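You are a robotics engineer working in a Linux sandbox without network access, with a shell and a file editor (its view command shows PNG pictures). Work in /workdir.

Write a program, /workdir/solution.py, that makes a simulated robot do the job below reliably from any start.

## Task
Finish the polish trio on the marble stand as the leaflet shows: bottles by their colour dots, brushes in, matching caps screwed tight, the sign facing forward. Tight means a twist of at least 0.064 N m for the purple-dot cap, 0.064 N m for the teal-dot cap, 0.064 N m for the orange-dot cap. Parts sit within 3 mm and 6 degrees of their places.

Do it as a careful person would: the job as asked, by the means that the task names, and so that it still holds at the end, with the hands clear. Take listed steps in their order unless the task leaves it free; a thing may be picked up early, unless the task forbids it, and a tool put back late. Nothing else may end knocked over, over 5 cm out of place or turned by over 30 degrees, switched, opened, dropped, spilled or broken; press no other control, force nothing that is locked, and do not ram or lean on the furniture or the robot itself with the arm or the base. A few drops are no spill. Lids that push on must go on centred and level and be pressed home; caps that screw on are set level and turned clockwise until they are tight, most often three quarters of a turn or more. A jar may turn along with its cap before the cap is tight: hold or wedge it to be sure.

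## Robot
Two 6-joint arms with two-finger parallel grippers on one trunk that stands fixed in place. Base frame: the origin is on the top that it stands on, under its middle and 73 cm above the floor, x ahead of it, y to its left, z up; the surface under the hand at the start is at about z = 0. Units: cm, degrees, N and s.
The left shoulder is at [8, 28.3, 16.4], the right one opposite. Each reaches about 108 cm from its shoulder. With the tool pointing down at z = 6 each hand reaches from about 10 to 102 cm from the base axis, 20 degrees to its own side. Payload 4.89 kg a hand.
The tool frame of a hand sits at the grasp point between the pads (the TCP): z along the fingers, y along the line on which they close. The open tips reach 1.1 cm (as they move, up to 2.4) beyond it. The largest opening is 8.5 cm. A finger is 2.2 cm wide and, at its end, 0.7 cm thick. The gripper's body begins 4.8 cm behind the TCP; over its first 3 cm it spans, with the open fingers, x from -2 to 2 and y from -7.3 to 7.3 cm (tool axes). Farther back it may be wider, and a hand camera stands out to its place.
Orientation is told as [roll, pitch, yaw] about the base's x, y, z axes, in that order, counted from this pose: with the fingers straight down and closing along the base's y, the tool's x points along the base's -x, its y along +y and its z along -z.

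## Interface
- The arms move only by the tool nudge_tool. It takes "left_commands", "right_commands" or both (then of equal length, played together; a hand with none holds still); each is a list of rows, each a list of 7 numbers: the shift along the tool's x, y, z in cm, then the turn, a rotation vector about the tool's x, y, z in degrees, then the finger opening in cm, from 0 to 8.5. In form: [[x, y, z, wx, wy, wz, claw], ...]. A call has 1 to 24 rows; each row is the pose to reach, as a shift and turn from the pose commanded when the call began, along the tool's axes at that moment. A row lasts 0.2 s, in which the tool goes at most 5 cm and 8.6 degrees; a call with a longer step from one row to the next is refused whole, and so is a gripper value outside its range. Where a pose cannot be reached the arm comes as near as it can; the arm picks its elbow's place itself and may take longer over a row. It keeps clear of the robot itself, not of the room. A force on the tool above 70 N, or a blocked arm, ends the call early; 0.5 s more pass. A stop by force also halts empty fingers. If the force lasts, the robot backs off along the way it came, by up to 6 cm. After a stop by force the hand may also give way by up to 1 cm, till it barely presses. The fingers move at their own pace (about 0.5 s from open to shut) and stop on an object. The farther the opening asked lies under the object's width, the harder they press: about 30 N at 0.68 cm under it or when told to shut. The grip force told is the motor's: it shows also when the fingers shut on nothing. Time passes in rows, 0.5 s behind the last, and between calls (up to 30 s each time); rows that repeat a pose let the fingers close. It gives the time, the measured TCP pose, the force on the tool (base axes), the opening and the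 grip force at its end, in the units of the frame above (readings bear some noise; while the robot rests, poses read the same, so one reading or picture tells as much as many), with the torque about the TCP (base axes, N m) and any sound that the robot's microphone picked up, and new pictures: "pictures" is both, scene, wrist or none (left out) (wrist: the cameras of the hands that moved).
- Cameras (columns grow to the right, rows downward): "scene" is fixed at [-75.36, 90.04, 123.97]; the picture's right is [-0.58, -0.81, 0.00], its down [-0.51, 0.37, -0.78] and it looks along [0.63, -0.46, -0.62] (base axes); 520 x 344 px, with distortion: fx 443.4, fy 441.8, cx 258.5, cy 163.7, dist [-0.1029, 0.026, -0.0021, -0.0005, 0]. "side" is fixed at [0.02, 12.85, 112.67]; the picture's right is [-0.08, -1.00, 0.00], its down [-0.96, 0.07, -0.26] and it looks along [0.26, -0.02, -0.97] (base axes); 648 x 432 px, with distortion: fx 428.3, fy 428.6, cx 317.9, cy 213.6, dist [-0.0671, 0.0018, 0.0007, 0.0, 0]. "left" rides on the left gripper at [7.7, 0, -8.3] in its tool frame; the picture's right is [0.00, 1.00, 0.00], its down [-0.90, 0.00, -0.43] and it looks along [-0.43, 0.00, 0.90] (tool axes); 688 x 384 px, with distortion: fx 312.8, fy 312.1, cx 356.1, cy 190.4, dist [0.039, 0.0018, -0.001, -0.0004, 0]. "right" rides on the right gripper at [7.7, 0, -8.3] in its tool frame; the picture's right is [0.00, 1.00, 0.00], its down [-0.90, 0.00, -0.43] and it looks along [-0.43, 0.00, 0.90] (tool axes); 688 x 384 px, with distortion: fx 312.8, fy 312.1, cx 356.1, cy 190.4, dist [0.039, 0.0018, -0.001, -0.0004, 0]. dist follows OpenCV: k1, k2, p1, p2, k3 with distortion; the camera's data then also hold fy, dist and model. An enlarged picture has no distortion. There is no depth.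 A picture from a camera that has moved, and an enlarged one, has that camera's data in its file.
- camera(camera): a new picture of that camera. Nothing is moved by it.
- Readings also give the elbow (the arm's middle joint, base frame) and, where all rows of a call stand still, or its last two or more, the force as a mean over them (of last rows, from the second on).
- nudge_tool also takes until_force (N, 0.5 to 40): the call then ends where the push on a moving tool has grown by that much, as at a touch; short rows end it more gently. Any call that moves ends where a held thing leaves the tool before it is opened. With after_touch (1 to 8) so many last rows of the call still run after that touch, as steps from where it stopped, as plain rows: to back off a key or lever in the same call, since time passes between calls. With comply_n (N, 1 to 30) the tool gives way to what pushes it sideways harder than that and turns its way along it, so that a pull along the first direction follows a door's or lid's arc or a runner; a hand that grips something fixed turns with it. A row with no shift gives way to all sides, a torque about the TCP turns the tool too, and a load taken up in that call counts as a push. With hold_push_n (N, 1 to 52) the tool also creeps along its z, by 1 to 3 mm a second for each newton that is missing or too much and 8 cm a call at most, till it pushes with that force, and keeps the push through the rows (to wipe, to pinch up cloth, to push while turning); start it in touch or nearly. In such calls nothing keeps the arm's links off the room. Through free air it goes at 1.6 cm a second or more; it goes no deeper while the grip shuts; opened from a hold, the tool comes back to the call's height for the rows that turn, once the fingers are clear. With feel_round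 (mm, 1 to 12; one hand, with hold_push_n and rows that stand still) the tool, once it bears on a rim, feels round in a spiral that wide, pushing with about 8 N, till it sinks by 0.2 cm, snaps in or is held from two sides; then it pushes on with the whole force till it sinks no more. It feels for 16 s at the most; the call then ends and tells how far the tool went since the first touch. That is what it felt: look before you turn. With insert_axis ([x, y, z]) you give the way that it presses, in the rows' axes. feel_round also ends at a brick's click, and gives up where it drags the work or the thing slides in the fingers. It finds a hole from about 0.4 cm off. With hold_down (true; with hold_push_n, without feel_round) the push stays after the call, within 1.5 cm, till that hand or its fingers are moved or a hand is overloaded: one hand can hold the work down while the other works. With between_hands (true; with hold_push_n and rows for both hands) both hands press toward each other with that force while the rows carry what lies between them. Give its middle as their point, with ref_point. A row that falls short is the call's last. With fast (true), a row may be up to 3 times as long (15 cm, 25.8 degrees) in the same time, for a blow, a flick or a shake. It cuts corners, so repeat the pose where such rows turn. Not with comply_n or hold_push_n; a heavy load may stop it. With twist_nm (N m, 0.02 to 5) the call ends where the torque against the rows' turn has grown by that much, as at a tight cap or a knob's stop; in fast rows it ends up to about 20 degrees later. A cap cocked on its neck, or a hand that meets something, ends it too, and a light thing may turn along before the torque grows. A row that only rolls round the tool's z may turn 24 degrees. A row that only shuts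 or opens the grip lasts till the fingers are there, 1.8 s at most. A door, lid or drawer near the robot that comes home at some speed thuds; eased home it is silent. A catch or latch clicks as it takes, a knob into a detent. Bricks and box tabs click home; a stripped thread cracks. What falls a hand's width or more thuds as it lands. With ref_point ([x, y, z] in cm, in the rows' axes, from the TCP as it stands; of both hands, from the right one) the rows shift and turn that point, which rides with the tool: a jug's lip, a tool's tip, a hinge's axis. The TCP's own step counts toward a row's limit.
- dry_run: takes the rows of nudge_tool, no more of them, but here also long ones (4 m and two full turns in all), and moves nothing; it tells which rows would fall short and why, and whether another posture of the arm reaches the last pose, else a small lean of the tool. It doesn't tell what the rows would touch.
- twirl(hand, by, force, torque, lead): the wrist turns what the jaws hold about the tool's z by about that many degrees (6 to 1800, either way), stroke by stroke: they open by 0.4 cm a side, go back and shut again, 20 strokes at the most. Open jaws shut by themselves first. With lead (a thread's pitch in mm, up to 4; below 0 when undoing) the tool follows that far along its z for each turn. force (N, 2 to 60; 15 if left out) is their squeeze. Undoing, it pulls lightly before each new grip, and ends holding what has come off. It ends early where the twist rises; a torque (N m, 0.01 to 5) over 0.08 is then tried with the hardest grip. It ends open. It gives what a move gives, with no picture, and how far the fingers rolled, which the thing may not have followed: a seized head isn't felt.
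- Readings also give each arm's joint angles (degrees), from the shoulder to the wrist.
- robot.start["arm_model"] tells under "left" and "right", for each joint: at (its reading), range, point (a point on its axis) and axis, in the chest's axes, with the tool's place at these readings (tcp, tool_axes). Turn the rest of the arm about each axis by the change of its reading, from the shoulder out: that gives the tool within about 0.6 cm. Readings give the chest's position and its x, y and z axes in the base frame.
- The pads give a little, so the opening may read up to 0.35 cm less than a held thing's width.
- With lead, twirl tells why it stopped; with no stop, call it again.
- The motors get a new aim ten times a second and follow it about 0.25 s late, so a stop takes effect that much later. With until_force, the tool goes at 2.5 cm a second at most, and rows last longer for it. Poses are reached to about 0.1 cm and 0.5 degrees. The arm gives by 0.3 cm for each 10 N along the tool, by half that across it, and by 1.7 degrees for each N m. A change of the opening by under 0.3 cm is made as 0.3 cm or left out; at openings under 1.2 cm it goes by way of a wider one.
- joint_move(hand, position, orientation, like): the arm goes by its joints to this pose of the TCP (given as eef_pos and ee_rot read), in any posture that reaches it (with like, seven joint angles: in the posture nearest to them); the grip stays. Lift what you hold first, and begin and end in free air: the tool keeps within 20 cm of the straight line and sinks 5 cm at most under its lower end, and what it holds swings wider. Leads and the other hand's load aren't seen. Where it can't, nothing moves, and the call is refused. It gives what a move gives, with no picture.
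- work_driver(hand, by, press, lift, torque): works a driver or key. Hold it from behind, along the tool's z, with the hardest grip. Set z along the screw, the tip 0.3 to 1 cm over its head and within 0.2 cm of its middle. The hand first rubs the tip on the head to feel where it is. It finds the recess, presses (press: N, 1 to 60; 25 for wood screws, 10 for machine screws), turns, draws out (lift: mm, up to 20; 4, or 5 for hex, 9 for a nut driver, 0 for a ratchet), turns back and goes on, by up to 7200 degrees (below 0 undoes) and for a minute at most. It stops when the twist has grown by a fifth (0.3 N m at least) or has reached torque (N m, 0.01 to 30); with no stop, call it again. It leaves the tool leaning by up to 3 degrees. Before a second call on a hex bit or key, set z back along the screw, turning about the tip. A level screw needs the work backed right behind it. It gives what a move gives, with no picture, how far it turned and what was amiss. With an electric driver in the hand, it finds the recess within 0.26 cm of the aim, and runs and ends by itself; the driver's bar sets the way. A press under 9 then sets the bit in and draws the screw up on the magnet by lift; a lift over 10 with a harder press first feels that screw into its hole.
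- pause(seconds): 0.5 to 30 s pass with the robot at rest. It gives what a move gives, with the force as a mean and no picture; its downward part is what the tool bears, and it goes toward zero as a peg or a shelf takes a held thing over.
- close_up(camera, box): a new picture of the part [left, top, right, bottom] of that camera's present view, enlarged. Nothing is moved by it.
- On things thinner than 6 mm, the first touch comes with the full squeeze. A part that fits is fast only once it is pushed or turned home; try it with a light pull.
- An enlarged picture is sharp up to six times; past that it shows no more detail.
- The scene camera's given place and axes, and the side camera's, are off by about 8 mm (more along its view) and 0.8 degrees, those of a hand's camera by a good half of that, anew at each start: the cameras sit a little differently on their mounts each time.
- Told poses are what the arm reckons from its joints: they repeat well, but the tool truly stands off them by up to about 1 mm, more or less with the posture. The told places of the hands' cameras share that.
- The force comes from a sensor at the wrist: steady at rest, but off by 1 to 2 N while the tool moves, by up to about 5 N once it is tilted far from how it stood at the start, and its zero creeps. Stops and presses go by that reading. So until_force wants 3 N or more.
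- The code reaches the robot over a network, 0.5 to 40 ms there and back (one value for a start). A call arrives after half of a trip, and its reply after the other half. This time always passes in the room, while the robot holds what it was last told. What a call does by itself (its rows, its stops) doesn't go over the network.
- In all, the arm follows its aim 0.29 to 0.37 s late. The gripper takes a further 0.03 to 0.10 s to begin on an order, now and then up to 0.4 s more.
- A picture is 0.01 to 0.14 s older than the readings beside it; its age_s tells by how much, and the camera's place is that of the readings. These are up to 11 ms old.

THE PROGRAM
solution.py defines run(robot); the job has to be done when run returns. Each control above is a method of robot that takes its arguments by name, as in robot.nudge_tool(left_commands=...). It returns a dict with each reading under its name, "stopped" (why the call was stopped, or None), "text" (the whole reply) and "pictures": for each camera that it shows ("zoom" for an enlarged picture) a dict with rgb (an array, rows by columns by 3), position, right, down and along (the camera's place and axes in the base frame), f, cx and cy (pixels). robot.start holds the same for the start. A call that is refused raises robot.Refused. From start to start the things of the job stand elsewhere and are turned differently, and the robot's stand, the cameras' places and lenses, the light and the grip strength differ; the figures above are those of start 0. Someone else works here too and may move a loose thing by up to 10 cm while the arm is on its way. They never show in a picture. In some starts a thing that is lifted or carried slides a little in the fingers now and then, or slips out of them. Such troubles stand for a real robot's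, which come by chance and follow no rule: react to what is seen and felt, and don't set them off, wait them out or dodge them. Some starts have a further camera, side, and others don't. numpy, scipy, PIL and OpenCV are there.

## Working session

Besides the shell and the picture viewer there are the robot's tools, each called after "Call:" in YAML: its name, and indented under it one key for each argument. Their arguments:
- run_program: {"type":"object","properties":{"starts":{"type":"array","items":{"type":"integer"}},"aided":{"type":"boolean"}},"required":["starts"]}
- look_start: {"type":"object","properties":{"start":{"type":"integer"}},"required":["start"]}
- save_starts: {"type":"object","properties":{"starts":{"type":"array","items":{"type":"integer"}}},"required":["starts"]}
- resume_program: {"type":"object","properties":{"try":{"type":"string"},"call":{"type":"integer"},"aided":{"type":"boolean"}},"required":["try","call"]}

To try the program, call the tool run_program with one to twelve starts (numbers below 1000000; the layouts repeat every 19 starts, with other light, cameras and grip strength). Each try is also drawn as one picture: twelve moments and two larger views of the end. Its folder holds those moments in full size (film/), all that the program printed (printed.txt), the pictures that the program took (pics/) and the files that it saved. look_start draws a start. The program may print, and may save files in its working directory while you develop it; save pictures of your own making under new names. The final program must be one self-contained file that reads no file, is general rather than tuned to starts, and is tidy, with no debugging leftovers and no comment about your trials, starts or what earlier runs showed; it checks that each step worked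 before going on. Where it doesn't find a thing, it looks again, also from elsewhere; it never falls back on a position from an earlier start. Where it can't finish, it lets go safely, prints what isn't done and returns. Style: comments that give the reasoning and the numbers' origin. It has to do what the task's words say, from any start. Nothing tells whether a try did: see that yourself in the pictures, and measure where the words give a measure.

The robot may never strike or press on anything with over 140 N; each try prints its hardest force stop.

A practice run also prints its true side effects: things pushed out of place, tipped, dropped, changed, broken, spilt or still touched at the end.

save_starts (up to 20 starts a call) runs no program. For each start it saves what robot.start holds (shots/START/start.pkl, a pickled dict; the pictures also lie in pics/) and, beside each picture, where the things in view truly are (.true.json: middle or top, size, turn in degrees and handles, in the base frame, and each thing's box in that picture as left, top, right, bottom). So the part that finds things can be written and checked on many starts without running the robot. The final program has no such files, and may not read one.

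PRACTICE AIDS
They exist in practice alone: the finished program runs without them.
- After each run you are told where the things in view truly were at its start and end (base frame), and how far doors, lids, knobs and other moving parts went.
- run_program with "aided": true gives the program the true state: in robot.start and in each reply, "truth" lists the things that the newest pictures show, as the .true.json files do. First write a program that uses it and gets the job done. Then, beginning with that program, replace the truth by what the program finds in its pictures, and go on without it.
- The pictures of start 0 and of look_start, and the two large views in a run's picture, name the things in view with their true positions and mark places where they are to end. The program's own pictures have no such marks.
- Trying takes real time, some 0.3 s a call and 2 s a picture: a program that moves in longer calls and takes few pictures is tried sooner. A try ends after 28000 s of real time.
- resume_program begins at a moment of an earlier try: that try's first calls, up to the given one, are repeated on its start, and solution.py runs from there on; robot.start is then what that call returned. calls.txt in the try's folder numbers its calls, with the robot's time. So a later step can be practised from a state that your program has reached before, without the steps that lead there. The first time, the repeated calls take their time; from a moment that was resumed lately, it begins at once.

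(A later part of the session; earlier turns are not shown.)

```bash
cd /workdir/dev && cat src/20_arm* src/30_room* src/40_rig*
```

```text
# ---------------------------------------------------------------------------------------------
# The arms: kinematics and bulk. Lengths and ranges follow from robot.start["arm_model"].
# ---------------------------------------------------------------------------------------------
SIDE = {"left": 1, "right": -1}
OTHER = {"left": "right", "right": "left"}
UPPER_ARM, FOREARM, WRIST_LINK, TOOL_LENGTH, WRIST_INSET = 42.5, 39.2, 10.0, 24.2, 13.4
# The joint ranges less a few degrees, and short of the stretched elbow and the straight wrist,
# where a small move of the tool would need a large one of the joints.
JOINT_LOW = np.array([-160, -90, 15, -60, 18, -171])
JOINT_HIGH = np.array([160, 105, 160, 267, 162, 171])
# The idle arm stands tall, its shoulder turned back, so the other one reaches all of the table.
PARK_JOINTS = np.array([45.0, 0, 42, 87, 135, 45])
OPEN = 8.5
CAMERA_PLACE, CAMERA_SLANT = np.array([7.7, 0, -8.3]), 25.5  # in the tool's frame, as told


def arm_root(hand):
    return np.array([6.0, 42.0 * SIDE[hand], 16.4])


def pan_axes(hand, pan):
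    """Level unit vectors: along the arm, and across it toward the robot's middle."""
    out = np.concatenate([np.cos(pan), -SIDE[hand] * np.sin(pan), 0 * pan], -1)
    return out, -SIDE[hand] * np.cross(Z, out)


def forward(hand, joints):
    """For rows of joint angles: tool poses, and balls round the upper and the lower links."""
    pan, lift, bend, pitch, swing, roll = np.radians(np.atleast_2d(joints)).T[..., None]
    out, inward = pan_axes(hand, pan)
    root = arm_root(hand) + 0 * out
    elbow = root + 0.7 * inward + UPPER_ARM * (np.sin(lift) * out + np.cos(lift) * Z)
    wrist = elbow + FOREARM * (np.sin(lift + bend) * out + np.cos(lift + bend) * Z)
    corner = wrist + (WRIST_INSET - 0.7) * inward
    link = np.cos(lift + bend - pitch) * out - np.sin(lift + bend - pitch) * Z
    tool_z = np.cos(swing) * inward + SIDE[hand] * np.sin(swing) * np.cross(link, inward)
    tool_x = SIDE[hand] * np.sin(roll) * np.cross(tool_z, link) - np.cos(roll) * link
    knuckle = corner + WRIST_LINK * link
    tool = pose(knuckle + TOOL_LENGTH * tool_z,
                np.stack([tool_x, np.cross(tool_z, tool_x), tool_z], -1))
    upper = np.concatenate([  # radii of the housings and tubes as the cameras show them
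        rod(root - 16 * Z, root - 16 * Z, 7.4, 1), rod(root - 10 * Z, root + 2 * Z, 6.2, 4),
        rod(root + 4 * inward, root + 15.8 * inward, 6.2, 4),
        rod(root + 13.8 * inward, elbow + 13.1 * inward, 5.0, 11)], 1)
    lower = np.concatenate([
        rod(elbow + 2 * inward, elbow + 14 * inward, 5.8, 3), rod(elbow, wrist, 4.0, 10),
        rod(wrist - 2 * inward, corner, 4.2, 4), rod(corner, corner + 11 * link, 4.2, 4),
        rod(knuckle - 2 * tool_z, knuckle + 9 * tool_z, 4.2, 4)], 1)
    return tool, upper, lower


def inverse(hand, tools):
    """Joint angles for tool poses in the start's posture (elbow up); NaN where out of range."""
    tools = np.reshape(tools, (-1, 4, 4))
    tool_x, tool_z = tools[:, :3, 0], tools[:, :3, 2]
    knuckle = tools[:, :3, 3] - TOOL_LENGTH * tool_z - arm_root(hand)
    with np.errstate(invalid="ignore", divide="ignore"):
        pan = (-SIDE[hand] * np.arctan2(knuckle[:, 1], knuckle[:, 0])
               - np.arcsin(WRIST_INSET / np.maximum(np.hypot(*knuckle[:, :2].T), 1e-6)))
        out, inward = pan_axes(hand, pan[:, None])
        swing = np.arccos(np.sum(tool_z * inward, 1))
        slope = np.arctan2(-np.sum(tool_z * out, 1), -tool_z[:, 2])
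        link = np.cos(slope)[:, None] * out - np.sin(slope)[:, None] * Z
        wrist = knuckle - WRIST_LINK * link
        reach, rise = np.sum(wrist * out, 1), wrist[:, 2]
        bend = np.arccos((reach ** 2 + rise ** 2 - UPPER_ARM ** 2 - FOREARM ** 2)
                         / (2 * UPPER_ARM * FOREARM))
        lift = np.arctan2(reach, rise) - np.arctan2(FOREARM * np.sin(bend),
                                                    UPPER_ARM + FOREARM * np.cos(bend))
        roll = np.arctan2(SIDE[hand] * np.sum(tool_x * np.cross(tool_z, link), 1),
                          -np.sum(tool_x * link, 1))
        joints = np.degrees(np.stack([pan, lift, bend, lift + bend - slope, swing, roll], 1))
        # The knuckle has to stay 8 cm ahead of the pan axis, or the pan joint whips round.
        good = (((joints > JOINT_LOW) & (joints < JOINT_HIGH)).all(1)
                & (np.sum(knuckle * out, 1) > 8))
    joints[~good] = np.nan
    return joints


def tip_reach(opening):
    """How far the finger tips lie beyond the TCP: they swing on links of 5.75 cm."""
    return np.sqrt(5.75 ** 2 - (opening / 2 - 0.57) ** 2) - 3.3


def finger_bulk(opening):
    """Balls round each finger in the tool's frame; the pads' edges are exact points."""
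    half, tip = opening / 2, tip_reach(opening)
    knee = np.array([0, 5.0 + 0.2 * opening, -7.6 - 0.2 * (opening - 3)])
    finger = np.concatenate([
        balls(grid(np.linspace(-1.1, 1.1, 5), [half, half + 0.75], [tip]), 0),
        balls(grid([-1.1, 1.1], [half, half + 0.75], tip - np.arange(0.6, 3.8, 0.6)), 0),
        balls(grid([-0.75, 0, 0.75], [half + 1.4], tip - np.arange(0.6, 3.8, 1.0)), 0),
        balls(grid([-1, 0, 1], [half + 1.0], [tip - 4.5]), 0.9),
        balls(grid([-0.4, 0.4], [half + 2.4], [tip - 5.1]), 0.9),
        rod([0, half + 2.4, tip - 5.1], knee + [0, 0.4, 0], 1.2, 4)[1:]])
    return finger, finger * [1, -1, 1, 1]


def hand_bulk(opening):
    return np.concatenate([
        *finger_bulk(opening),
        balls(grid([0], [-2.2, 0, 2.2], [-7.0]), 2.4),  # palm
        rod([0, 0, -11.0], [0, 0, -13.5], 4.3, 2),  # body
        balls(grid([-4.3], [0], [-9.9, -11.6]), 2.3),  # the box on its back
        balls([[8.5, 0, -10.6]], 2.8), balls([[5.5, 0, -12.2]], 1.3)])  # camera and strut


# ---------------------------------------------------------------------------------------------
# The room. The robot keeps clear of itself only, so every move is checked against this model.
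# ---------------------------------------------------------------------------------------------
# The mast of the robot's head, measured in pictures: foot, leaning pole and head, and a bracket.
MAST = np.concatenate([rod([0, 0, 1], [0, 0, 4], 5.0, 2), rod([0, 0, 9], [-13, 0, 76], 2.4, 24),
                       balls([[-12, 0, 86]], 12)])
MAST_BRACKET = (pose([-2.4, 0, 9.1]), np.array([9.8, 2.8, 1.7]))
LINK_MARGIN = 1.2  # the links are modelled less exactly than the fingers
SELF_MARGIN = 1.3  # the robot itself halts about 1 cm short of its own body
CELL = 0.25  # the maps of the table: cell size, first cell, and cell centres
MAP_CORNER = np.array([-6.0, -56.0])
MAP = grid(np.arange(-6, 54, CELL), np.arange(-56, 56, CELL), [0]).reshape(240, 448, 3)
CLUTTER_HEIGHT = 2.3  # the tallest loose things of the other job near the parts


def map_value(layer, points):
    cells = np.moveaxis((points[..., :2] - MAP_CORNER) / CELL, -1, 0)
    return ndimage.map_coordinates(layer, cells, order=1, mode="nearest")


class Room:
    """Named boxes (pose of the middle, half sizes), the table, and low clutter on it."""

    def __init__(self):
        self.boxes = {"bracket": MAST_BRACKET,
                      # Until the table has been seen, all that may stand on it is one block.
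                      "unseen": (pose([54, 0, 0]), np.array([30, 150, 14])),
                      "leaflets": (pose([75, 0, 0]), np.array([25, 150, 27])),
                      "wall": (pose([0, -73, 0]), np.array([150, 20, 150]))}
        self.clutter = np.full(MAP.shape[:2], 99.0)  # level distance to the nearest clutter

    def furnish(self, stand):
        """The stand and what lies round it: the leaflets' feet are 13 cm or more behind its
        middle and they lean back by 30 degrees; the window sill is 38 cm behind it and the
        wall 60 cm to its right."""
        x, y = stand[:2, 3]
        slope = pose([x + 13, 0, 0], turn(Y, 30))
        self.boxes.update(
            stand=(stand @ pose(Z * STAND_HALF[2]), STAND_HALF),
            leaflets=(slope @ pose([15, 0, 16]), np.array([15, 150, 16])),
            window=(pose([x + 58, 0, 0]), np.array([20, 150, 150])),
            wall=(pose([0, y - 80, 0]), np.array([150, 20, 150])))

    def near(self, point, reach, skip=()):
        return [box for name, box in self.boxes.items()
                if name not in skip and box_distance(point, *box) < reach]

    def distance(self, points, skip=(), table=True):
        """From points to the nearest thing; past 8 cm it may be told too large."""
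        level, above = map_value(self.clutter, points), points[..., 2] - CLUTTER_HEIGHT
        least = np.where(level > 0, np.hypot(level, np.maximum(above, 0)), above)
        if table:
            least = np.minimum(least, points[..., 2])
        low, high = points.reshape(-1, 3).min(0), points.reshape(-1, 3).max(0)
        for box in self.near((low + high) / 2, np.linalg.norm(high - low) / 2 + 8, skip):
            least = np.minimum(least, box_distance(points, *box))
        return least

    def support(self, point):
        """The height of what a small thing at this place stands on."""
        return max([0] + [at[2, 3] + half[2] for name, (at, half) in self.boxes.items()
                          if name in ("rack board", "sign board", "stand")
                          and box_distance(np.r_[point[:2], at[2, 3]], at, half) < 0])

    def ball_gap(self, bulk, skip=(), table=True):
        return (self.distance(bulk[..., :3], skip, table) - bulk[..., 3]).min(-1)


def carried(tools, bulk):
    """Balls of the tool's frame in the base frame, for each tool pose."""
    centres = placed(tools, bulk[:, :3])
    return np.concatenate([centres, np.broadcast_to(bulk[:, 3:], centres[..., :1].shape)], -1)


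def arm_bulk(hand, joints, opening):
    tool, upper, lower = forward(hand, joints)
    return np.concatenate([upper, lower, carried(tool, hand_bulk(opening))], 1)[0]


# ---------------------------------------------------------------------------------------------
# Moving.
# ---------------------------------------------------------------------------------------------
class Setback(Exception):
    """A step did not work out. The caller looks again and tries anew."""


ROW_CM, ROW_DEGREES, MAX_ROWS = 4.2, 7.6, 24  # a little under the limits of nudge_tool
TRAVEL_MARGIN = 1.5
LOOSE_HEIGHT = 5.9  # of a bottle on a board; someone may have put one anywhere, so travel above it
EMPTY = np.zeros((0, 4))


class Rig:
    """The two arms. One works while the other is parked."""

    def __init__(self, robot, room):
        self.robot, self.room, self.state = robot, room, robot.start
        self.asked = {hand: OPEN for hand in SIDE}  # the finger openings last asked for
        self.load = {hand: EMPTY for hand in SIDE}  # balls round what is held
        self.active = None
        self.random = np.random.default_rng(0)

    def tool(self, hand):
        axes = Rotation.from_euler("xyz", self.state[hand + "_ee_rot"], degrees=True).as_matrix()
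        return pose(self.state[hand + "_eef_pos"], axes @ TOOL_DOWN)

    def joints(self, hand):
        return np.delete(self.state[hand + "_joint angles"], 2)  # the third is a dummy

    def width(self, hand):
        return self.state[hand + "_width"]

    def clearance(self, hand, joints, opening, load=EMPTY, skip=(), other=None):
        """For rows of joint angles, the room that is left (cm); -9 for rows out of reach.
        The other arm counts as parked unless its joints are given."""
        joints = np.atleast_2d(joints)
        result = np.full(len(joints), -9.0)
        idle = arm_bulk(OTHER[hand], PARK_JOINTS if other is None else other, OPEN)
        body = np.concatenate([idle[idle[:, 3] > 1], MAST])
        bulk = np.concatenate([hand_bulk(opening), load])
        reachable = np.flatnonzero(np.isfinite(joints[:, 0]))
        for first in range(0, len(reachable), 200):
            rows = reachable[first:first + 200]
            tool, upper, lower = forward(hand, joints[rows])
            gripper = carried(tool, bulk)
            links = np.concatenate([upper[:, 8:], lower], 1)  # all but the foot and shoulder
            result[rows] = np.min([
                self.room.ball_gap(gripper, skip),
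                self.room.ball_gap(links, skip) - LINK_MARGIN,
                ball_gap(np.concatenate([gripper, links], 1), body) - SELF_MARGIN,
                ball_gap(np.concatenate([gripper, lower[:, 11:]], 1), upper) - SELF_MARGIN,
                ball_gap(gripper, lower[:, :15]) - SELF_MARGIN], 0)
        return result

    def play(self, hand, poses, **guards):
        """Runs the tool through the poses. Returns why it stopped early, or None."""
        for first in range(0, len(poses), MAX_ROWS):
            steps = np.linalg.inv(self.tool(hand)) @ poses[first:first + MAX_ROWS]
            turns = Rotation.from_matrix(steps[:, :3, :3]).as_rotvec(degrees=True)
            rows = np.c_[steps[:, :3, 3], turns, np.full(len(steps), self.asked[hand])]
            try:
                self.state = self.robot.nudge_tool(**{hand + "_commands": rows.tolist()}, **guards)
            except self.robot.Refused as refusal:
                raise Setback(f"a move was refused: {refusal}")
            if self.state["stopped"]:
                return self.state["stopped"]
        return None

    def line(self, hand, goal, step=2.0, **guards):
        """Straight to the goal, in rows of at most step cm."""
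        start = self.tool(hand)
        cm, degrees = gap(start, goal)
        count = int(max(cm / step, degrees / ROW_DEGREES)) + 1
        return self.play(hand, between(start, goal, np.arange(1, count + 1) / count), **guards)

    def settle(self, hand, goal, cm=0.04, degrees=0.25):
        """Takes out the servo's rest error: rows count from the commanded pose, so a row made
        from the measured one adds just what is missing."""
        for _ in range(3):
            off, turned = gap(self.tool(hand), goal)
            if off < cm and turned < degrees:
                return
            self.line(hand, goal)

    def fingers(self, hand, opening):
        self.asked[hand] = float(np.clip(opening, 0, OPEN))
        self.play(hand, np.stack([self.tool(hand)] * 2))

    def route(self, hand, start, goal, opening, load, skip=(), other=None):
        """Joint angles along a free way from start to goal, or None. Tries the straight way in
        joint space, then detours, which keep the tool's slope so that a bottle stays upright."""
        bulk = np.concatenate([hand_bulk(opening), load])

        def room_along(way):
            lowest = (carried(forward(hand, way)[0], bulk) @ [0, 0, 1, -1]).min(1)
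            return np.minimum(self.clearance(hand, way, opening, load, skip, other),
                              lowest - LOOSE_HEIGHT)

        ends = room_along([start, goal])
        for attempt in range(400):
            shares = [[], [0.5], [0, 1], [0.2, 0.8]][min(attempt, 1 + attempt % 3)]
            stops = start + np.outer(shares, goal - start)
            swerve = self.random.normal(size=(len(stops), 6)) * (4 + attempt / 10)
            swerve *= [1, 1, 1, 0, 0, 2 * (attempt > 40)]
            swerve[:, 1] -= 3 + attempt / 40  # leaning back lifts the hand
            swerve[:, 3] = swerve[:, 1] + swerve[:, 2]
            corners = np.vstack([start, stops + swerve, goal])
            way = np.vstack([np.linspace(a, b, int(np.abs(b - a).max() / 1.5) + 2)
                             for a, b in zip(corners, corners[1:])])
            tools = forward(hand, way)[0]
            # The margin grows from what the ends allow, by 2 mm for each cm away from them.
            needed = np.min([np.full(len(way), TRAVEL_MARGIN)] + [
                ends[i] - 0.15 + 0.2 * gap(tools, tools[-i])[0] for i in (0, 1)], 0)
            inner = np.abs(way - start).max(1) > 8
            if (np.isfinite(inverse(hand, tools[inner])).all()
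                    and (room_along(way[::6]) > needed[::6]).all()
                    and (room_along(way) > needed).all()):
                return way
        return None

    def travel(self, hand, goal):
        """Through free air to a tool pose."""
        self.take_turn(hand)
        joints = inverse(hand, goal)[0]
        if not np.isfinite(joints).all():
            raise Setback("out of reach")
        way = self.route(hand, self.joints(hand), joints, self.width(hand), self.load[hand],
                         other=self.joints(OTHER[hand]))
        if way is None:
            raise Setback("no free way")
        tools = forward(hand, way)[0]
        cm, degrees = gap(tools[:-1], tools[1:])
        # Rows are counted along the way, and the first and last are short, to start softly.
        spent = np.r_[0, np.cumsum(np.maximum(cm / ROW_CM, degrees / ROW_DEGREES) + 1e-9)]
        count = int(spent[-1]) + 1
        marks = spent[-1] * np.r_[0.3, np.arange(1, count), count - 0.3, count] / count
        rows = np.stack([np.interp(marks, spent, column) for column in way.T], 1)
        stopped = self.play(hand, forward(hand, rows)[0])
        if stopped or gap(self.tool(hand), goal)[0] > 1.0:
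            raise Setback(f"the arm did not arrive: {stopped}")

    def take_turn(self, hand):
        if self.active != hand:
            self.park()
            self.active = hand

    def park(self):
        if self.active:
            self.travel(self.active, forward(self.active, PARK_JOINTS)[0][0])
            self.active = None

    def rise(self):
        """The hands may start close to the leaflets: first straight up past their top edges."""
        for hand in SIDE:
            tool = self.tool(hand)
            self.line(hand, shifted(tool, Z * max(0, 36 - tool[2, 3])), ROW_CM)
        for hand in SIDE:
            self.active = hand
            self.park()
```

```bash
cd /workdir/dev && cat src/50_view* src/55_stand* src/60_survey* src/65_fit*
```

```text
# ---------------------------------------------------------------------------------------------
# Pictures. Only the hands' cameras are used: they come close and can be calibrated on the spot.
# ---------------------------------------------------------------------------------------------
def ramp(value, low, high):
    return np.clip((value - low) / (high - low), 0, 1).astype(np.float32)


class Eye:
    """What is learnt about a hand's camera: how it sits on its mount, and its colour cast."""

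    def __init__(self):
        self.error = pose()
        self.white = np.ones(3)

    def balance(self, views):
        """Most of what a wide view shows is the grey table."""
        rgb = np.concatenate([view.rgb[::4, ::4].reshape(-1, 3) for view in views]).astype(float)
        rgb = rgb[(rgb.min(1) > 70) & (rgb.max(1) < 235)]
        self.white = np.median(rgb / rgb.mean(1, keepdims=True), 0)


class View:
    """A picture without distortion, its camera, and the layers that are made from it."""

    def __init__(self, picture, eye):
        self.eye, self.rgb, self.layers = eye, picture["rgb"], {}
        self.told = pose(picture["position"],
                         np.stack([picture[axis] for axis in ("right", "down", "along")], 1))
        self.focal = np.array([picture["f"], picture.get("fy", picture["f"])])
        self.centre = np.array([picture["cx"], picture["cy"]])
        self.open = np.zeros(self.rgb.shape[:2], np.uint8)  # 1 where nothing known is in the way
        self.open[4:-4, 4:-4] = 1
        self.boxes = []  # known things that may hide some of what the picture was taken for
        if "dist" in picture:
            lens = np.vstack([np.c_[np.diag(self.focal), self.centre], Z])
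            self.rgb, self.open = (cv2.undistort(image, lens, np.asarray(picture["dist"], float))
                                   for image in (self.rgb, self.open))

    @property
    def camera(self):
        return self.told @ self.eye.error

    def local(self, points):
        camera = self.camera
        return (points - camera[:3, 3]) @ camera[:3, :3]

    def project(self, points):
        local = self.local(points)
        return self.centre + self.focal * local[..., :2] / np.maximum(local[..., 2:], 0.5)

    def on_level(self, pixels, z):
        """Where the rays through the pixels meet the height z."""
        camera = self.camera
        rays = np.c_[(pixels - self.centre) / self.focal, np.ones(len(pixels))] @ camera[:3, :3].T
        return camera[:3, 3] + rays * (z - camera[2, 3]) / rays[:, 2:]

    def cover(self, mask, bulk):
        """Clears the mask where the convex hull of some balls shows."""
        depth = self.local(bulk[:, :3])[:, 2]
        ahead = depth > bulk[:, 3] + 0.5
        if ahead.any():
            rim = turn(Z, np.arange(0, 360, 30))[:, :, 0] @ self.camera[:3, :3].T
            points = (bulk[ahead, None, :3] + 1.1 * bulk[ahead, None, 3:] * rim).reshape(-1, 3)
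            hull = cv2.convexHull(self.project(points).round().astype(np.int32))
            cv2.fillConvexPoly(mask, hull, 0)

    def cover_robot(self, tool, opening, links):
        """The robot's black fingers and feet must not pass for caps."""
        for finger in finger_bulk(opening):
            self.cover(self.open, carried(tool, finger + [0, 0, 0, 0.15]))
        for ball in np.concatenate([links, MAST]):
            self.cover(self.open, ball[None])
        self.cover(self.open, corners(*MAST_BRACKET))

    def layer(self, name):
        """How much each pixel looks like a kind of surface: 0 or less is not at all, 1 fully."""
        if name not in self.layers:
            rgb = cv2.GaussianBlur((self.rgb / self.eye.white).astype(np.float32), (0, 0), 0.7)
            red, green, blue = np.moveaxis(rgb / (rgb.sum(2, keepdims=True) + 25), 2, 0)
            # Brightness counts against the picture's lighter parts, as the exposure is automatic.
            light = np.log((rgb.max(2) + 4) / np.percentile(rgb[::4, ::4].max(2), 80))
            # A paint's share of red, green or blue leads by about 0.25; wood lies between grey
            # and orange.
            layer = {
                "purple": lambda: 4 * np.minimum(blue - green, 3 * (red - green)),
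                "teal": lambda: 5 * (np.minimum(green, blue) - red),
                "orange": lambda: 5 * np.minimum(red - 1.75 * green + 0.75 * blue, red - blue),
                "wood": lambda: 25 * np.min([green - blue, 2 * (red - green),
                                             0.1 + 2 * green - red - blue], 0) - 0.75,
                "gaudy": lambda: 12 * np.ptp([red, green, blue], axis=0) - 1,
                "dark": lambda: -light / 2 - 0.25,
                "light": lambda: light / 2 + 1,
                "any": lambda: np.log(rgb + 10),
            }[name]()
            self.layers[name] = (np.minimum(layer, 1) if name in COLOURS else layer).astype("f4")
        return self.layers[name]

    @staticmethod
    def sample(layer, pixels):
        rows = np.atleast_2d(pixels[..., 0]).shape
        values = cv2.remap(layer.astype("f4", copy=False), pixels.reshape(rows + (2,)).astype("f4"),
                           None, cv2.INTER_LINEAR)
        return values.reshape(pixels.shape[:-1] + layer.shape[2:])


def vote(views, name, points, masks=None):
    """A layer's mean at some points, over the views that have them in sight. Only where a thing
    really is do all the views agree. One view alone counts for less."""
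    total = count = 0
    for view, mask in zip(views, masks or [view.open for view in views]):
        pixels = view.project(points)
        seen = view.sample(mask, pixels)
        total = total + seen * ramp(view.sample(view.layer(name), pixels), 0.1, 1)
        count = count + seen
    return total / np.maximum(count, 1.5)


# ---------------------------------------------------------------------------------------------
# The stand. Its three dots give its pose, and they are the target that calibrates the cameras.
# ---------------------------------------------------------------------------------------------
DOTS = np.array([[DOT_X, y, 2 * STAND_HALF[2]] for y in (-DOT_PITCH, 0, DOT_PITCH)])


def spots(view, colour):
    """Pixels of the middles of all round blobs of a dot's size."""
    layer = view.layer(colour) * view.open
    # Cutting at half of the nearby peak finds the true rim of pale and strong dots alike.
    peak = cv2.dilate(layer, np.ones((int(view.focal[0] / 50) * 2 + 1,) * 2, np.uint8))
    labels = ndimage.label((layer > peak / 2) & (peak > 0.2))[0]
    found = []
    for label, box in enumerate(ndimage.find_objects(labels), 1):
        rows, columns = np.nonzero(ndimage.binary_fill_holes(labels[box] == label))
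        pixels = np.c_[columns + box[1].start, rows + box[0].start]
        if len(pixels) > 12:
            # An even disc's points scatter by half its radius in every direction.
            scatter = np.cov(view.on_level(pixels, DOTS[0, 2])[:, :2].T)
            radii = 2 * np.sqrt(np.abs(np.linalg.eigvalsh(scatter))) / DOT_RADIUS
            if 0.65 < radii[0] and radii[1] < min(1.35, 1.25 * radii[0]):
                found.append(pixels.mean(0))
    return found


def find_dots(view):
    """Three dots in a row, from the robot's right to its left: colours, pixels, the stand's
    pose. None if the view does not show them. The leaflet's drawn dots have another pitch."""
    best, least = None, 0.8  # a camera 2 cm off along its view scales the row by a tenth
    for pixels in itertools.product(*[spots(view, colour) for colour in COLOURS]):
        places = view.on_level(np.array(pixels), DOTS[0, 2])
        order = np.argsort(places[:, 1])
        stand = pose(places.mean(0), turn(Z, heading(places[order[2]] - places[order[0]]) - 90))
        stand = stand @ pose(-DOTS[1])
        misfit = np.abs(placed(stand, DOTS) - places[order]).max()
        if misfit < least:
            best, least = ([COLOURS[i] for i in order], np.array(pixels)[order], stand), misfit
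    return best


def calibrate(eye, sightings):
    """Fits the camera's seat on its mount and the stand's pose to (view, dot pixels) pairs from
    several sides. Returns the stand's pose and the largest misfit in cm."""
    def stand_at(values):
        return pose(values[6:9], turn(Z, values[9]))

    def misfits(values):
        eye.error = pose(values[:3], Rotation.from_rotvec(values[3:6], degrees=True).as_matrix())
        dots = placed(stand_at(values), DOTS)
        return np.concatenate([(view.project(dots) - pixels) * view.local(dots)[:, 2:] / view.focal
                               for view, pixels in sightings]).ravel()

    # Weak priors: the mount is off by about 0.5 cm and 0.5 degrees, the table is at z = 0, and
    # a dot is measured to 0.02 cm.
    weights = 0.02 / np.array([0.7] * 6 + [np.inf, np.inf, 0.1, np.inf])
    view, pixels = sightings[0]
    guess = np.r_[np.zeros(6), view.on_level(pixels, DOTS[0, 2])[1] - DOTS[1], 0]
    values = least_squares(lambda v: np.r_[misfits(v), weights * v], guess,
                           loss="soft_l1", f_scale=0.04).x
    return stand_at(values), np.abs(misfits(values)).max()


# ---------------------------------------------------------------------------------------------
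# The table as a whole, from wide views: the boards, and likely places of the parts.
# ---------------------------------------------------------------------------------------------
def find_boards(views):
    """Poses of the two wooden boards: rectangles of wood with no wood round them."""
    wood = vote(views, "wood", MAP + Z * 2 * BOARD_HALF[2])
    offsets = grid(*[np.arange(-56, 57) * CELL] * 2, [0]).reshape(113, 113, 3)
    yaws, scores = np.arange(-90, 90, 1.5), []
    for yaw in yaws:
        beyond = (np.abs(offsets @ turn(Z, yaw)) - BOARD_HALF)[..., :2].max(-1)
        inside = ramp(-beyond, -CELL / 2, CELL / 2)
        border = ramp(-beyond, -1 - CELL / 2, -1 + CELL / 2) - inside
        scores.append(cv2.filter2D(wood, -1, inside / inside.sum() - border / border.sum(),
                                   borderType=cv2.BORDER_CONSTANT))
    best, which = np.max(scores, 0), np.argmax(scores, 0)
    boards = []
    for _ in range(2):
        cell = np.unravel_index(best.argmax(), best.shape)
        if best[cell] > 0.55:
            boards.append(pose(MAP[cell], turn(Z, yaws[which[cell]])))
            best[np.linalg.norm(MAP - MAP[cell], axis=-1) < 2 * BOARD_HALF[1] - 1] = 0
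    return boards


def rack_evidence(views, board):
    """Three white plugs with wood between them, at the end of the board that x points to."""
    row = grid([RACK_X], np.arange(-2, 3) * RACK_PITCH / 2, [6.7])
    shifts = grid(*[np.arange(-0.6, 0.7, 0.2)] * 2, [0])
    wood = vote(views, "wood", placed(board, row + shifts[:, None]))
    return (wood[:, 1::2].mean(1) - wood[:, ::2].mean(1)).max()


def sign_evidence(views, sign):
    """The dark print, in the views that look at the front of a sign with this pose."""
    front = [view for view in views if (view.camera[:3, 3] - sign[:3, 3]) @ sign[:3, 0] < -5]
    face = placed(sign, grid([0], np.arange(-5, 6), np.arange(3, 11.5)))
    return np.mean(vote(front, "dark", face))


def likely_places(views, kind, colour, stand):
    """Where the middle of a loose part may be: clear spots first, and of those the ones near the
    stand, as the other job's coloured things lie further off."""
    # A clue: the layer, its height when the part lies or stands on the table or a board, the
    # blur (cm) that suits its size, and the height of the part's middle then.
    clues = {"bottle": [(colour, z, 0.7, z) for z in (1.5, 2.4, 3.2)],
             "cap": [("dark", z, 0.55, z) for z in (1.0, 1.6)]
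             + [(dot, z, 0.25, z - 1.8) for dot in COLOURS for z in (3.7, 4.3)]}[kind.name]
    scores = []
    for layer, z, blur, _ in clues:
        votes = vote(views, layer, MAP + z * Z)
        scores.append(ndimage.gaussian_filter(votes, blur / CELL)
                      - ndimage.gaussian_filter(votes, 3.5 * blur / CELL))
    best = np.max(scores, 0)
    peaks = (best == ndimage.maximum_filter(best, int(3.5 / CELL))) & (best > 0.15)
    places = MAP[peaks] + np.outer([clues[i][3] for i in np.argmax(scores, 0)[peaks]], Z)
    far = np.linalg.norm(places - stand[:3, 3], axis=1)
    return places[np.argsort(far / 200 - np.minimum(best[peaks], 0.5))]


# ---------------------------------------------------------------------------------------------
# Exact poses. A part is a few convex pieces; its pose is moved till their outlines lie on the
# edges in all of its pictures.
# ---------------------------------------------------------------------------------------------
# A piece: its corner points, the layer in which it stands out, and, for a flat one, the way it
# faces.
Piece = namedtuple("Piece", "points layer facing", defaults=[None])
ANY_MOTION = np.eye(6)  # columns: shifts along and turns about the base's axes
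LEVEL_MOTION = ANY_MOTION[:, [0, 1, 2, 5]]


def rings(*sections):
    """Points round (height, half width, squareness) sections; a squareness of 2 is a circle."""
    ways = turn(Z, np.arange(0, 360, 9))[:, :, 0]
    return np.concatenate([half * ways / np.linalg.norm(ways, power, axis=1)[:, None] + z * Z
                           for z, half, power in sections])


def outline(view, at, piece, spacing):
    """Points along a piece's outline: in the base frame, as pixels, and outward pixel steps that
    are 1 cm long at the part."""
    points = placed(at, piece.points)
    sight = unit(view.camera[:3, 3] - points[0])
    if piece.facing is not None and sight @ at[:3, :3] @ piece.facing < 0.25:
        return None
    pixels = view.project(points)
    loop = cv2.convexHull(pixels.astype(np.float32), returnPoints=False)[:, 0]
    loop = np.r_[loop, loop[0]]
    sides = np.diff(pixels[loop], axis=0)
    scale = view.focal[0] / max(view.local(points.mean(0))[2], 3)
    way = np.r_[0, np.cumsum(np.linalg.norm(sides, axis=1))] / scale
    marks = np.arange(way[-1] / 100, way[-1], spacing)
    on = np.stack([np.interp(marks, way, column) for column in points[loop].T], 1)
    outward = unit(sides[np.searchsorted(way, marks) - 1]) @ [[0, -scale], [scale, 0]]
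    pixels = view.project(on)
    seen = view.sample(view.open, pixels) > 0.99
    for box, half in view.boxes:  # a little smaller than they are, as the part may touch them
        seen &= ~box_blocks(view.camera[:3, 3], on, box, half - 0.1)
    return (on[seen], pixels[seen], outward[seen]) if seen.any() else None


def steps(view, piece, pixels, outward, reach, count):
    """How much the layer falls across the outline, at count places from -reach to reach cm."""
    width = 4  # samples on either side of a place
    offsets = (np.arange(count + 2 * width - 1) - (count + 2 * width - 2) / 2) * 2 * reach / count
    profile = view.sample(view.layer(piece.layer),
                          pixels[:, None] + offsets[:, None] * outward[:, None])
    means = np.lib.stride_tricks.sliding_window_view(profile, width, axis=1).mean(-1)
    fall = means[:, :-width] - means[:, width:]
    return np.linalg.norm(fall, axis=2) if piece.layer == "any" else fall  # glass: any change


def refine(views, pieces, at, reaches, motions=ANY_MOTION):
    """One round for each reach (cm): finds the edge near every outline point, and moves the pose
    onto those edges by robust least squares."""
    count = 21
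    places = np.arange(count) - count // 2
    for reach in reaches:
        pivot = placed(at, pieces[0].points).mean(0)
        rows, misses, weights = [np.zeros((0, 6))], [[]], [[]]
        for view, piece in itertools.product(views, pieces):
            found = outline(view, at, piece, max(0.15, reach / 2))
            if found:
                points, pixels, outward = found
                fall = np.maximum(steps(view, piece, pixels, outward, reach, count), 0)
                favour = (fall * np.exp(-(places / count * 2) ** 2)) ** 3 + 1e-12
                favour *= np.abs(places - places[favour.argmax(1), None]) < 4
                misses.append(favour @ places / favour.sum(1) * 2 * reach / count)
                weights.append(np.minimum(fall.max(1), 0.5))
                normal = unit(outward)
                normal = np.c_[normal, -np.sum(normal * (pixels - view.centre) / view.focal, 1)]
                normal = normal @ view.camera[:3, :3].T
                rows.append(np.c_[normal, np.cross(points - pivot, normal)])
        rows, misses, weights = np.vstack(rows) @ motions, np.hstack(misses), np.hstack(weights)
        move = np.zeros(motions.shape[1])
        for scale in reach * np.array([1, 0.5, 0.25, 0.25]):
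            weighted = rows.T * weights / (1 + ((misses - rows @ move) / scale) ** 2) ** 2
            move = np.linalg.solve(weighted @ rows + 0.05 * np.eye(len(move)), weighted @ misses)
        move = motions @ move
        swing = Rotation.from_rotvec(move[3:]).as_matrix()
        at = pose(pivot + move[:3] + swing @ (at[:3, 3] - pivot), swing @ at[:3, :3])
    return at


def match(views, pieces, at, slack=0.1):
    """The share of the outlines that lies within slack (cm) of an edge."""
    shares = [[]]
    for view, piece in itertools.product(views, pieces):
        found = outline(view, at, piece, 0.15)
        if found:
            fall = steps(view, piece, *found[1:], slack, 7)
            shares.append(ramp(fall.max(1), 0.03, 0.2))
    shares = np.hstack(shares)
    return shares.sum() / max(len(shares), 20)


COARSE, FINE = (1.0, 0.8, 0.6, 0.5, 0.4), (0.4, 0.3, 0.25, 0.2, 0.15, 0.15)


def best_fit(views, pieces, guesses, motions=ANY_MOTION):
    """Refines all guesses roughly, and the best of them and the first guess itself finely."""
    rough = [refine(views, pieces[:1], at, COARSE, motions) for at in guesses]
    rough.sort(key=lambda at: -match(views, pieces, at, 0.15))
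    return max((refine(views, pieces, at, FINE, motions) for at in [guesses[0], *rough[:5]]),
               key=lambda at: match(views, pieces, at))
```

```bash
cd /workdir/dev && cat src/70_parts* src/75_plan*
```

```text
# ---------------------------------------------------------------------------------------------
# The parts: how they look, how they can be held, and where they belong.
# ---------------------------------------------------------------------------------------------
# A way to hold a part: the tool's possible axes in the part's frame, points that stand for the
# surface which the pads should cover, and the width between the pads.
Grip = namedtuple("Grip", "axes contact width")
# A sort of part: its box, its pieces (the layer None is the part's own colour) and grips; the
# step in degrees after which it looks the same; its place in the stand's frame, for the middle
# pocket; how deep it goes in there; how far the hand may lean while it puts it in; and the least
# match of its outline, about 0.1 under a real one's and over that of any look-alike.
Kind = namedtuple("Kind", "name half pieces grips step seat entry seat_lean least_match")
ROUND, LEANS = 15, np.arange(-120, 121, 7.5)


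def across(step, leans=LEANS, first=0):
    """Tool axes that close across a part's axis, from above or leaning."""
    azimuths = turn(Z, np.arange(first, 360, step))
    return (azimuths[:, None] @ turn(Y, leans) @ TOOL_DOWN).reshape(-1, 3, 3)


BOTTLE = Kind(
    "bottle", np.array([1.45, 1.45, 2.65]),
    [Piece(rings((0.78, 0.85, 5.7), (1.6, 1.03, 5.7), (2.4, 1.15, 5.7), (3.52, 1.2, 4.1),
                 (3.8, 1.12, 3.9), (4.1, 0.45, 2)), None),  # the polish
     Piece(rings((0.08, 1.46, 8), (3.75, 1.42, 10), (4.1, 1.37, 5), (4.2, 0.65, 2)), "any"),
     Piece(rings((4.21, 0.39, 2)), "dark", Z)],  # the hole under the neck
    [Grip(across(90), grid(*[np.linspace(-1.1, 1.1, 6)] * 2, np.linspace(0.3, 3.9, 13)), 2.9)],
    90, np.array([POCKET_X, 0, FLOOR_Z]), 1.4, 31, 0.7)
BRUSH = Kind(
    "brush", np.array([0.5, 0.5, 2.94]),
    [Piece(rings((4.35, 0.5, 2), (5.88, 0.44, 2)), "any"),  # the plug
     Piece(rings((5.88, 0.42, 2)), "light", Z),
     Piece(rings((0, 0.15, 2), (0.4, 0.22, 2), (1.3, 0.15, 2)), "dark")],  # the bristles
    [Grip(across(ROUND), np.linspace(4.7 * Z, 5.85 * Z, 12), 0.88)],
    ROUND, np.array([POCKET_X, 0, 2.4]), 4.3, 61, 0.5)
# A cap is only put on from straight above, as it is screwed down in the same grip. One that lies
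# against a wall can be taken by its ends.
CAP = Kind(
    "cap", np.array([0.98, 0.98, 1.83]),
    [Piece(rings((0, 0.92, 2), (3.6, 0.94, 2), (3.66, 0.86, 2)), "dark"),
     Piece(rings((3.66, 0.83, 2)), "light", Z),  # the white ring round the dot
     Piece(rings((0.03, 0.62, 2)), "dark", -Z)],  # the bore
    [Grip(across(ROUND), np.linspace(0.2 * Z, 3.5 * Z, 23), 1.96),
     Grip(np.concatenate([turn(Z, np.arange(0, 360, ROUND)) @ turn(X, side) @ TOOL_DOWN
                          for side in (-90, 90)]), rings((1.83, 0.78, 2)), 3.66)],
    ROUND, np.array([POCKET_X, 0, 6.0]), 2.3, 1, 0.62)
CAP_TIGHT_Z = 5.7  # of its rim, after about 490 degrees
SIGN = Kind(
    "sign", np.array([0.15, 5.5, 5.75]),
    [Piece(grid([-0.15], [-5.5, 5.5], [0, 11.5]), "dark", -X),  # the print
     Piece(grid([-0.15, 0.15], [-5.5, 5.5], [11.5]), "any", Z)],  # the white top edge
    [Grip(across(180, [0], 90), grid([0], np.linspace(-0.9, 0.9, 7), np.linspace(8.7, 11.3, 14)),
          0.3)],
    360, np.array([SLOT_X, 0, FLOOR_Z]), 1.4, 1, 0.5)


class Part:
    """A part as it was last seen. A cap's colour is None until its dot has been seen."""

    def __init__(self, kind, colour, at):
        self.kind, self.colour, self.at = kind, colour, at
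        self.hand = None  # the hand whose camera measured the pose
        self.tight = False
        self.setbacks = 0

    def __str__(self):
        return f"{self.colour} {self.kind.name}" if self.colour else self.kind.name

    @property
    def pieces(self):
        return [piece._replace(layer=piece.layer or self.colour) for piece in self.kind.pieces]

    @property
    def box(self):
        return self.at @ pose(Z * self.kind.half[2]), self.kind.half

    @property
    def middle(self):
        return self.box[0][:3, 3]

    def load(self, grasp):
        """Points all over the part's box, in the frame of a tool that has this pose on it."""
        half = self.kind.half
        points = grid(*[np.linspace(-h, h, int(h / 0.8) + 2) for h in half]) + Z * half[2]
        return balls(placed(np.linalg.inv(grasp), points), 0)

    def guesses(self, views, floor):
        """Poses to start a fit from: as expected, standing there, and in all sorts of attitudes
        round the spot nearby at which most of the pictures show the part's surface."""
        if self.kind is SIGN:
            return [self.at]
        if self.kind is BRUSH and tilt(self.at) < 20:
            return list(shifted(self.at, grid(*[[0, -0.35, 0.35]] * 2, [0])))
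        offsets = grid(*[np.arange(-8, 9) * 0.3] * 3).reshape(17, 17 * 17, 3)
        votes = vote(views, self.pieces[0].layer, self.middle + offsets).reshape(17, 17, 17)
        spot = self.middle + offsets.reshape(-1, 3)[ndimage.gaussian_filter(votes, 2).argmax()]
        standing = turn(Z, [0, 30, 60] if self.kind is BOTTLE else [0])
        fallen = turn(Z, np.arange(0, 360, 30))[:, None] @ turn(Y, [45, 90])
        axes = np.concatenate([standing, fallen.reshape(-1, 3, 3), turn(Y, [180])])
        return [self.at, *pose(np.r_[self.middle[:2], floor], standing),
                *pose(spot, axes) @ pose(-Z * self.kind.half[2])]

    def fit(self, views, floor):
        """Takes the pose from close views. Returns how well the outlines match."""
        # A brush in a hole hangs straight from its flange; the short plug would not tell a tilt.
        hanging = self.kind is BRUSH and tilt(self.at) < 1
        at = best_fit(views, self.pieces, self.guesses(views, floor),
                      LEVEL_MOTION if hanging else ANY_MOTION)
        if self.kind is CAP:
            at = refine(views, self.pieces, self.read_cap(views, at), FINE[2:])
        if tilt(at) < 4:  # it stands; the fit's own tilt is uncertain by 2 degrees
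            top = placed(at, 2 * Z[None] * self.kind.half)[0]
            at = pose(top - 2 * Z * self.kind.half, turn(Z, heading(at[:3, 0])))
            at = refine(views, self.pieces, at, FINE[3:], LEVEL_MOTION)
        if self.kind.step == ROUND:  # a round part's y axis is taken to be level
            side = unit(np.cross(Z, at[:3, 2]) + 1e-3 * Y)
            side = unit(side - (side @ at[:3, 2]) * at[:3, 2])
            at = pose(at[:3, 3], np.stack([np.cross(side, at[:3, 2]), side, at[:3, 2]], 1))
        self.at = at
        return min(match(views, self.pieces, at), match(views, self.pieces[:1], at))

    def read_cap(self, views, at):
        """The cap's pose with the right end up; notes the dot's colour if it shows. An end that
        is seen and has no colour is the open one."""
        ends, marks = [at, at @ pose(2 * Z * CAP.half, turn(X, 180))], []
        for end in ends:
            dot = placed(end, rings((3.66, 0.3, 2), (3.66, 0.55, 2)))
            facing = [view for view in views
                      if unit(view.camera[:3, 3] - dot[0]) @ end[:3, 2] > 0.3]
            paints = [max([0] + [vote([view] * 2, colour, dot).mean() for view in facing])
                      for colour in COLOURS]
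            if max(paints) > 0.2:
                self.colour = COLOURS[np.argmax(paints)]
                return end
            marks.append(len(facing))
        return ends[np.argmin(marks)]

    def stays(self, view):
        """Whether one more picture shows the part where it is believed to be."""
        across_sight = np.vstack([view.camera[:3, :2], np.zeros((3, 2))])
        seen = refine([view], self.pieces, self.at, FINE, across_sight)
        return gap(seen, self.at)[0] < 0.2 and match([view], self.pieces, seen) > 0.5


# ---------------------------------------------------------------------------------------------
# Planning: one grasp that is free both where the part is and where it is to go.
# ---------------------------------------------------------------------------------------------
# Where a part may go: for each hand a stack of level frames; the turns about the vertical and
# the attitudes that it may have in them; how deep it goes in; how far the hand may lean there.
Goal = namedtuple("Goal", "name places turns attitudes entry lean")
Plan = namedtuple("Plan", "score goal hand grasp width opening target")
MAX_LEAN = 61  # further over, the gripper's body meets the table
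FINGER_MARGIN = 0.12  # parts and fixtures are measured to about 1 mm
APPROACH, RETREAT, RELEASE_GAP = 7.0, 6.0, 0.5
SIDE_GAPS = np.array([0, 0.35, 0.6, 1.0])  # between a pad and the part on the way in
# Where the middle of the contact surface may lie, across the pad and behind its tip.
PAD_OFFSETS = grid(np.arange(-6, 7) * 0.2, [0], -np.arange(-4, 14) * 0.15)


def backed(tool, cm):
    return tool @ pose(np.multiply.outer(cm, -Z))


def lift_height(part, at, entry):
    """How far to raise a part from a pose: out of any hole, and above all loose things."""
    lowest = corners(at @ pose(Z * part.kind.half[2]), part.kind.half)[:, 2].min()
    return max(entry + 2.0, LOOSE_HEIGHT + TRAVEL_MARGIN - lowest)


def best_grasp(room, part, grip, axes, attitude, entry):
    """For given tool axes, the best place of the pads on the part: score, the tool's pose in the
    part's frame, and the opening to come in with. None if the fingers have no room."""
    middle, tip = grip.contact.mean(0), tip_reach(grip.width)
    on_pad = (grip.contact - middle) @ axes + PAD_OFFSETS[:, None]
    share = ((np.abs(on_pad[..., 0]) < 1.0) & (on_pad[..., 2] < -0.05)
             & (on_pad[..., 2] > -3.6)).mean(1)
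    grasps = pose(middle - (PAD_OFFSETS + tip * Z) @ axes.T, axes)
    fingers = np.concatenate(finger_bulk(grip.width))
    # At the goal the fingers stay above the table, or above the rim of what the part goes into.
    headroom = (carried(attitude @ grasps, fingers) @ [0, 0, 1, -1]).min(1) - entry
    good = (share > 0.25) & (headroom > FINGER_MARGIN)
    if not good.any():
        return None
    share, grasps, headroom = share[good], grasps[good], headroom[good]
    free = np.minimum.accumulate([
        room.ball_gap(carried(part.at @ grasps, np.concatenate(finger_bulk(grip.width + 2 * side))),
                      [part]) for side in SIDE_GAPS])[1:]
    score = (2 * np.minimum(share, 0.55) + 0.3 * share - 0.15 * np.abs(PAD_OFFSETS[good, 0])
             + 1.5 * np.minimum(free, 0.4) + np.minimum(headroom, 0.4)
             + 0.4 * SIDE_GAPS[1:, None] - 99 * (free < FINGER_MARGIN))
    side, best = np.unravel_index(score.argmax(), score.shape)
    if score[side, best] < 0:
        return None
    return score[side, best], grasps[best], grip.width + 2 * SIDE_GAPS[side + 1]


def complete(rig, part, goal, hand, grasp, width, opening, attitude):
    """Checks a grasp for a whole arm and chooses where the part goes. Returns a score and the
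    target pose, or None."""
    def free(tools, opening):
        return rig.clearance(hand, inverse(hand, tools), opening, skip=[part])

    pick = part.at @ grasp
    lifted = shifted(pick, np.outer([0.3, 0.6, 1], Z) * lift_height(part, part.at, part.kind.entry))
    least = min(free(backed(pick, np.linspace(0, APPROACH, 6)), opening).min(),
                free(lifted, width).min())
    if least < FINGER_MARGIN:
        return None
    start = inverse(hand, lifted[-1])[0]
    targets = (goal.places[hand][:, None] @ pose(axes=turn(Z, goal.turns)) @ attitude)
    score = -0.03 * np.arange(len(targets)).repeat(len(goal.turns))  # the best places come first
    targets = targets.reshape(-1, 4, 4)
    tools = targets @ grasp
    hovers = shifted(tools, Z * lift_height(part, targets[0], goal.entry))
    for poses, opening in ((tools, width + 2 * RELEASE_GAP), (hovers, width),
                           (backed(tools, RETREAT), width + 2 * RELEASE_GAP)):
        alive = np.flatnonzero(score > -9)
        room = free(poses[alive], opening)
        score[alive] += np.where(room > FINGER_MARGIN, 0.3 * np.minimum(room, 1.5), -99)
    ends = inverse(hand, hovers)
    # Short ways are best, and a wrist with room to roll both ways.
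    score -= np.nan_to_num(np.abs(ends - start).max(1) / 400
                           + np.maximum(np.abs(ends[:, 5]) - 90, 0) / 100)
    for best in np.argsort(-score)[:3]:
        if score[best] > -9 and rig.route(hand, start, ends[best], width, part.load(grasp),
                                          [part]) is not None:
            return score[best] + min(least, 0.5), targets[best]
    return None


def find_plan(rig, part, goal, hands):
    """The best way to bring a part to a goal, or None. After a setback chance has a say, so that
    the next try differs."""
    options = []
    for grip in part.kind.grips:
        for axes in grip.axes[lean(part.at[:3, :3] @ grip.axes) < MAX_LEAN]:
            attitude = goal.attitudes[lean(goal.attitudes[:, :3, :3] @ axes).argmin()]
            leans = np.array([lean(at[:3, :3] @ axes) for at in (part.at, attitude)])
            found = leans[1] < goal.lean and best_grasp(rig.room, part, grip, axes, attitude,
                                                        goal.entry)
            if found:
                # Jaws that close on a slope shove the part along the table.
                slope = abs((part.at[:3, :3] @ axes)[2, 1])
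                score = (found[0] - leans.sum() / 120 - slope
                         + 0.1 * part.setbacks * rig.random.normal())
                options.append((score, found[1], grip.width, found[2], attitude))
    plans = []
    for score, grasp, width, opening, attitude in sorted(options, key=lambda option: -option[0]):
        for hand in hands:
            found = complete(rig, part, goal, hand, grasp, width, opening, attitude)
            if found:
                # An arm reckons a little wrong, so the one that measured the part fits it best.
                plans.append(Plan(score + found[0] + 0.5 * (hand == part.hand), goal, hand, grasp,
                                  width, opening, found[1]))
        if len(plans) >= 12 and any(plan.hand == part.hand for plan in plans) or len(plans) >= 20:
            break
    return max(plans, key=lambda plan: plan.score, default=None)


def free_places(room, stand, part):
    """Frames on the table and the boards with room all round, those near the stand first."""
    spots = grid(np.arange(10, stand[0, 3] + 8, 2.0), np.arange(-30, 31, 2.0), [0])
    ring = rings((0, 2.6, 2))[::5]
    floors = np.array([[room.support(point) for point in spot + ring] for spot in spots])
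    spots[:, 2] = floors[:, 0]
    feet = np.concatenate([MAST[:1], balls([arm_root(hand) * [1, 1, 0] for hand in SIDE], 7.4)])
    space = np.minimum(room.distance(spots + Z, [part, "rack board", "sign board"], table=False),
                       ball_gap(balls(spots[:, None], 0), feet))
    score = np.minimum(space, 7) - np.linalg.norm(spots - stand[:3, 3], axis=1) / 10
    score[(np.ptp(floors, axis=1) > 0) | (spots[:, 2] > 1) | (space < 3.5)] = -99
    chosen = []
    while len(chosen) < 10 and score.max() > -99:
        chosen.append(spots[score.argmax()])
        score[np.linalg.norm(spots - chosen[-1], axis=1) < 4.5] = -99
    return pose(np.reshape(chosen, (-1, 3)))
```

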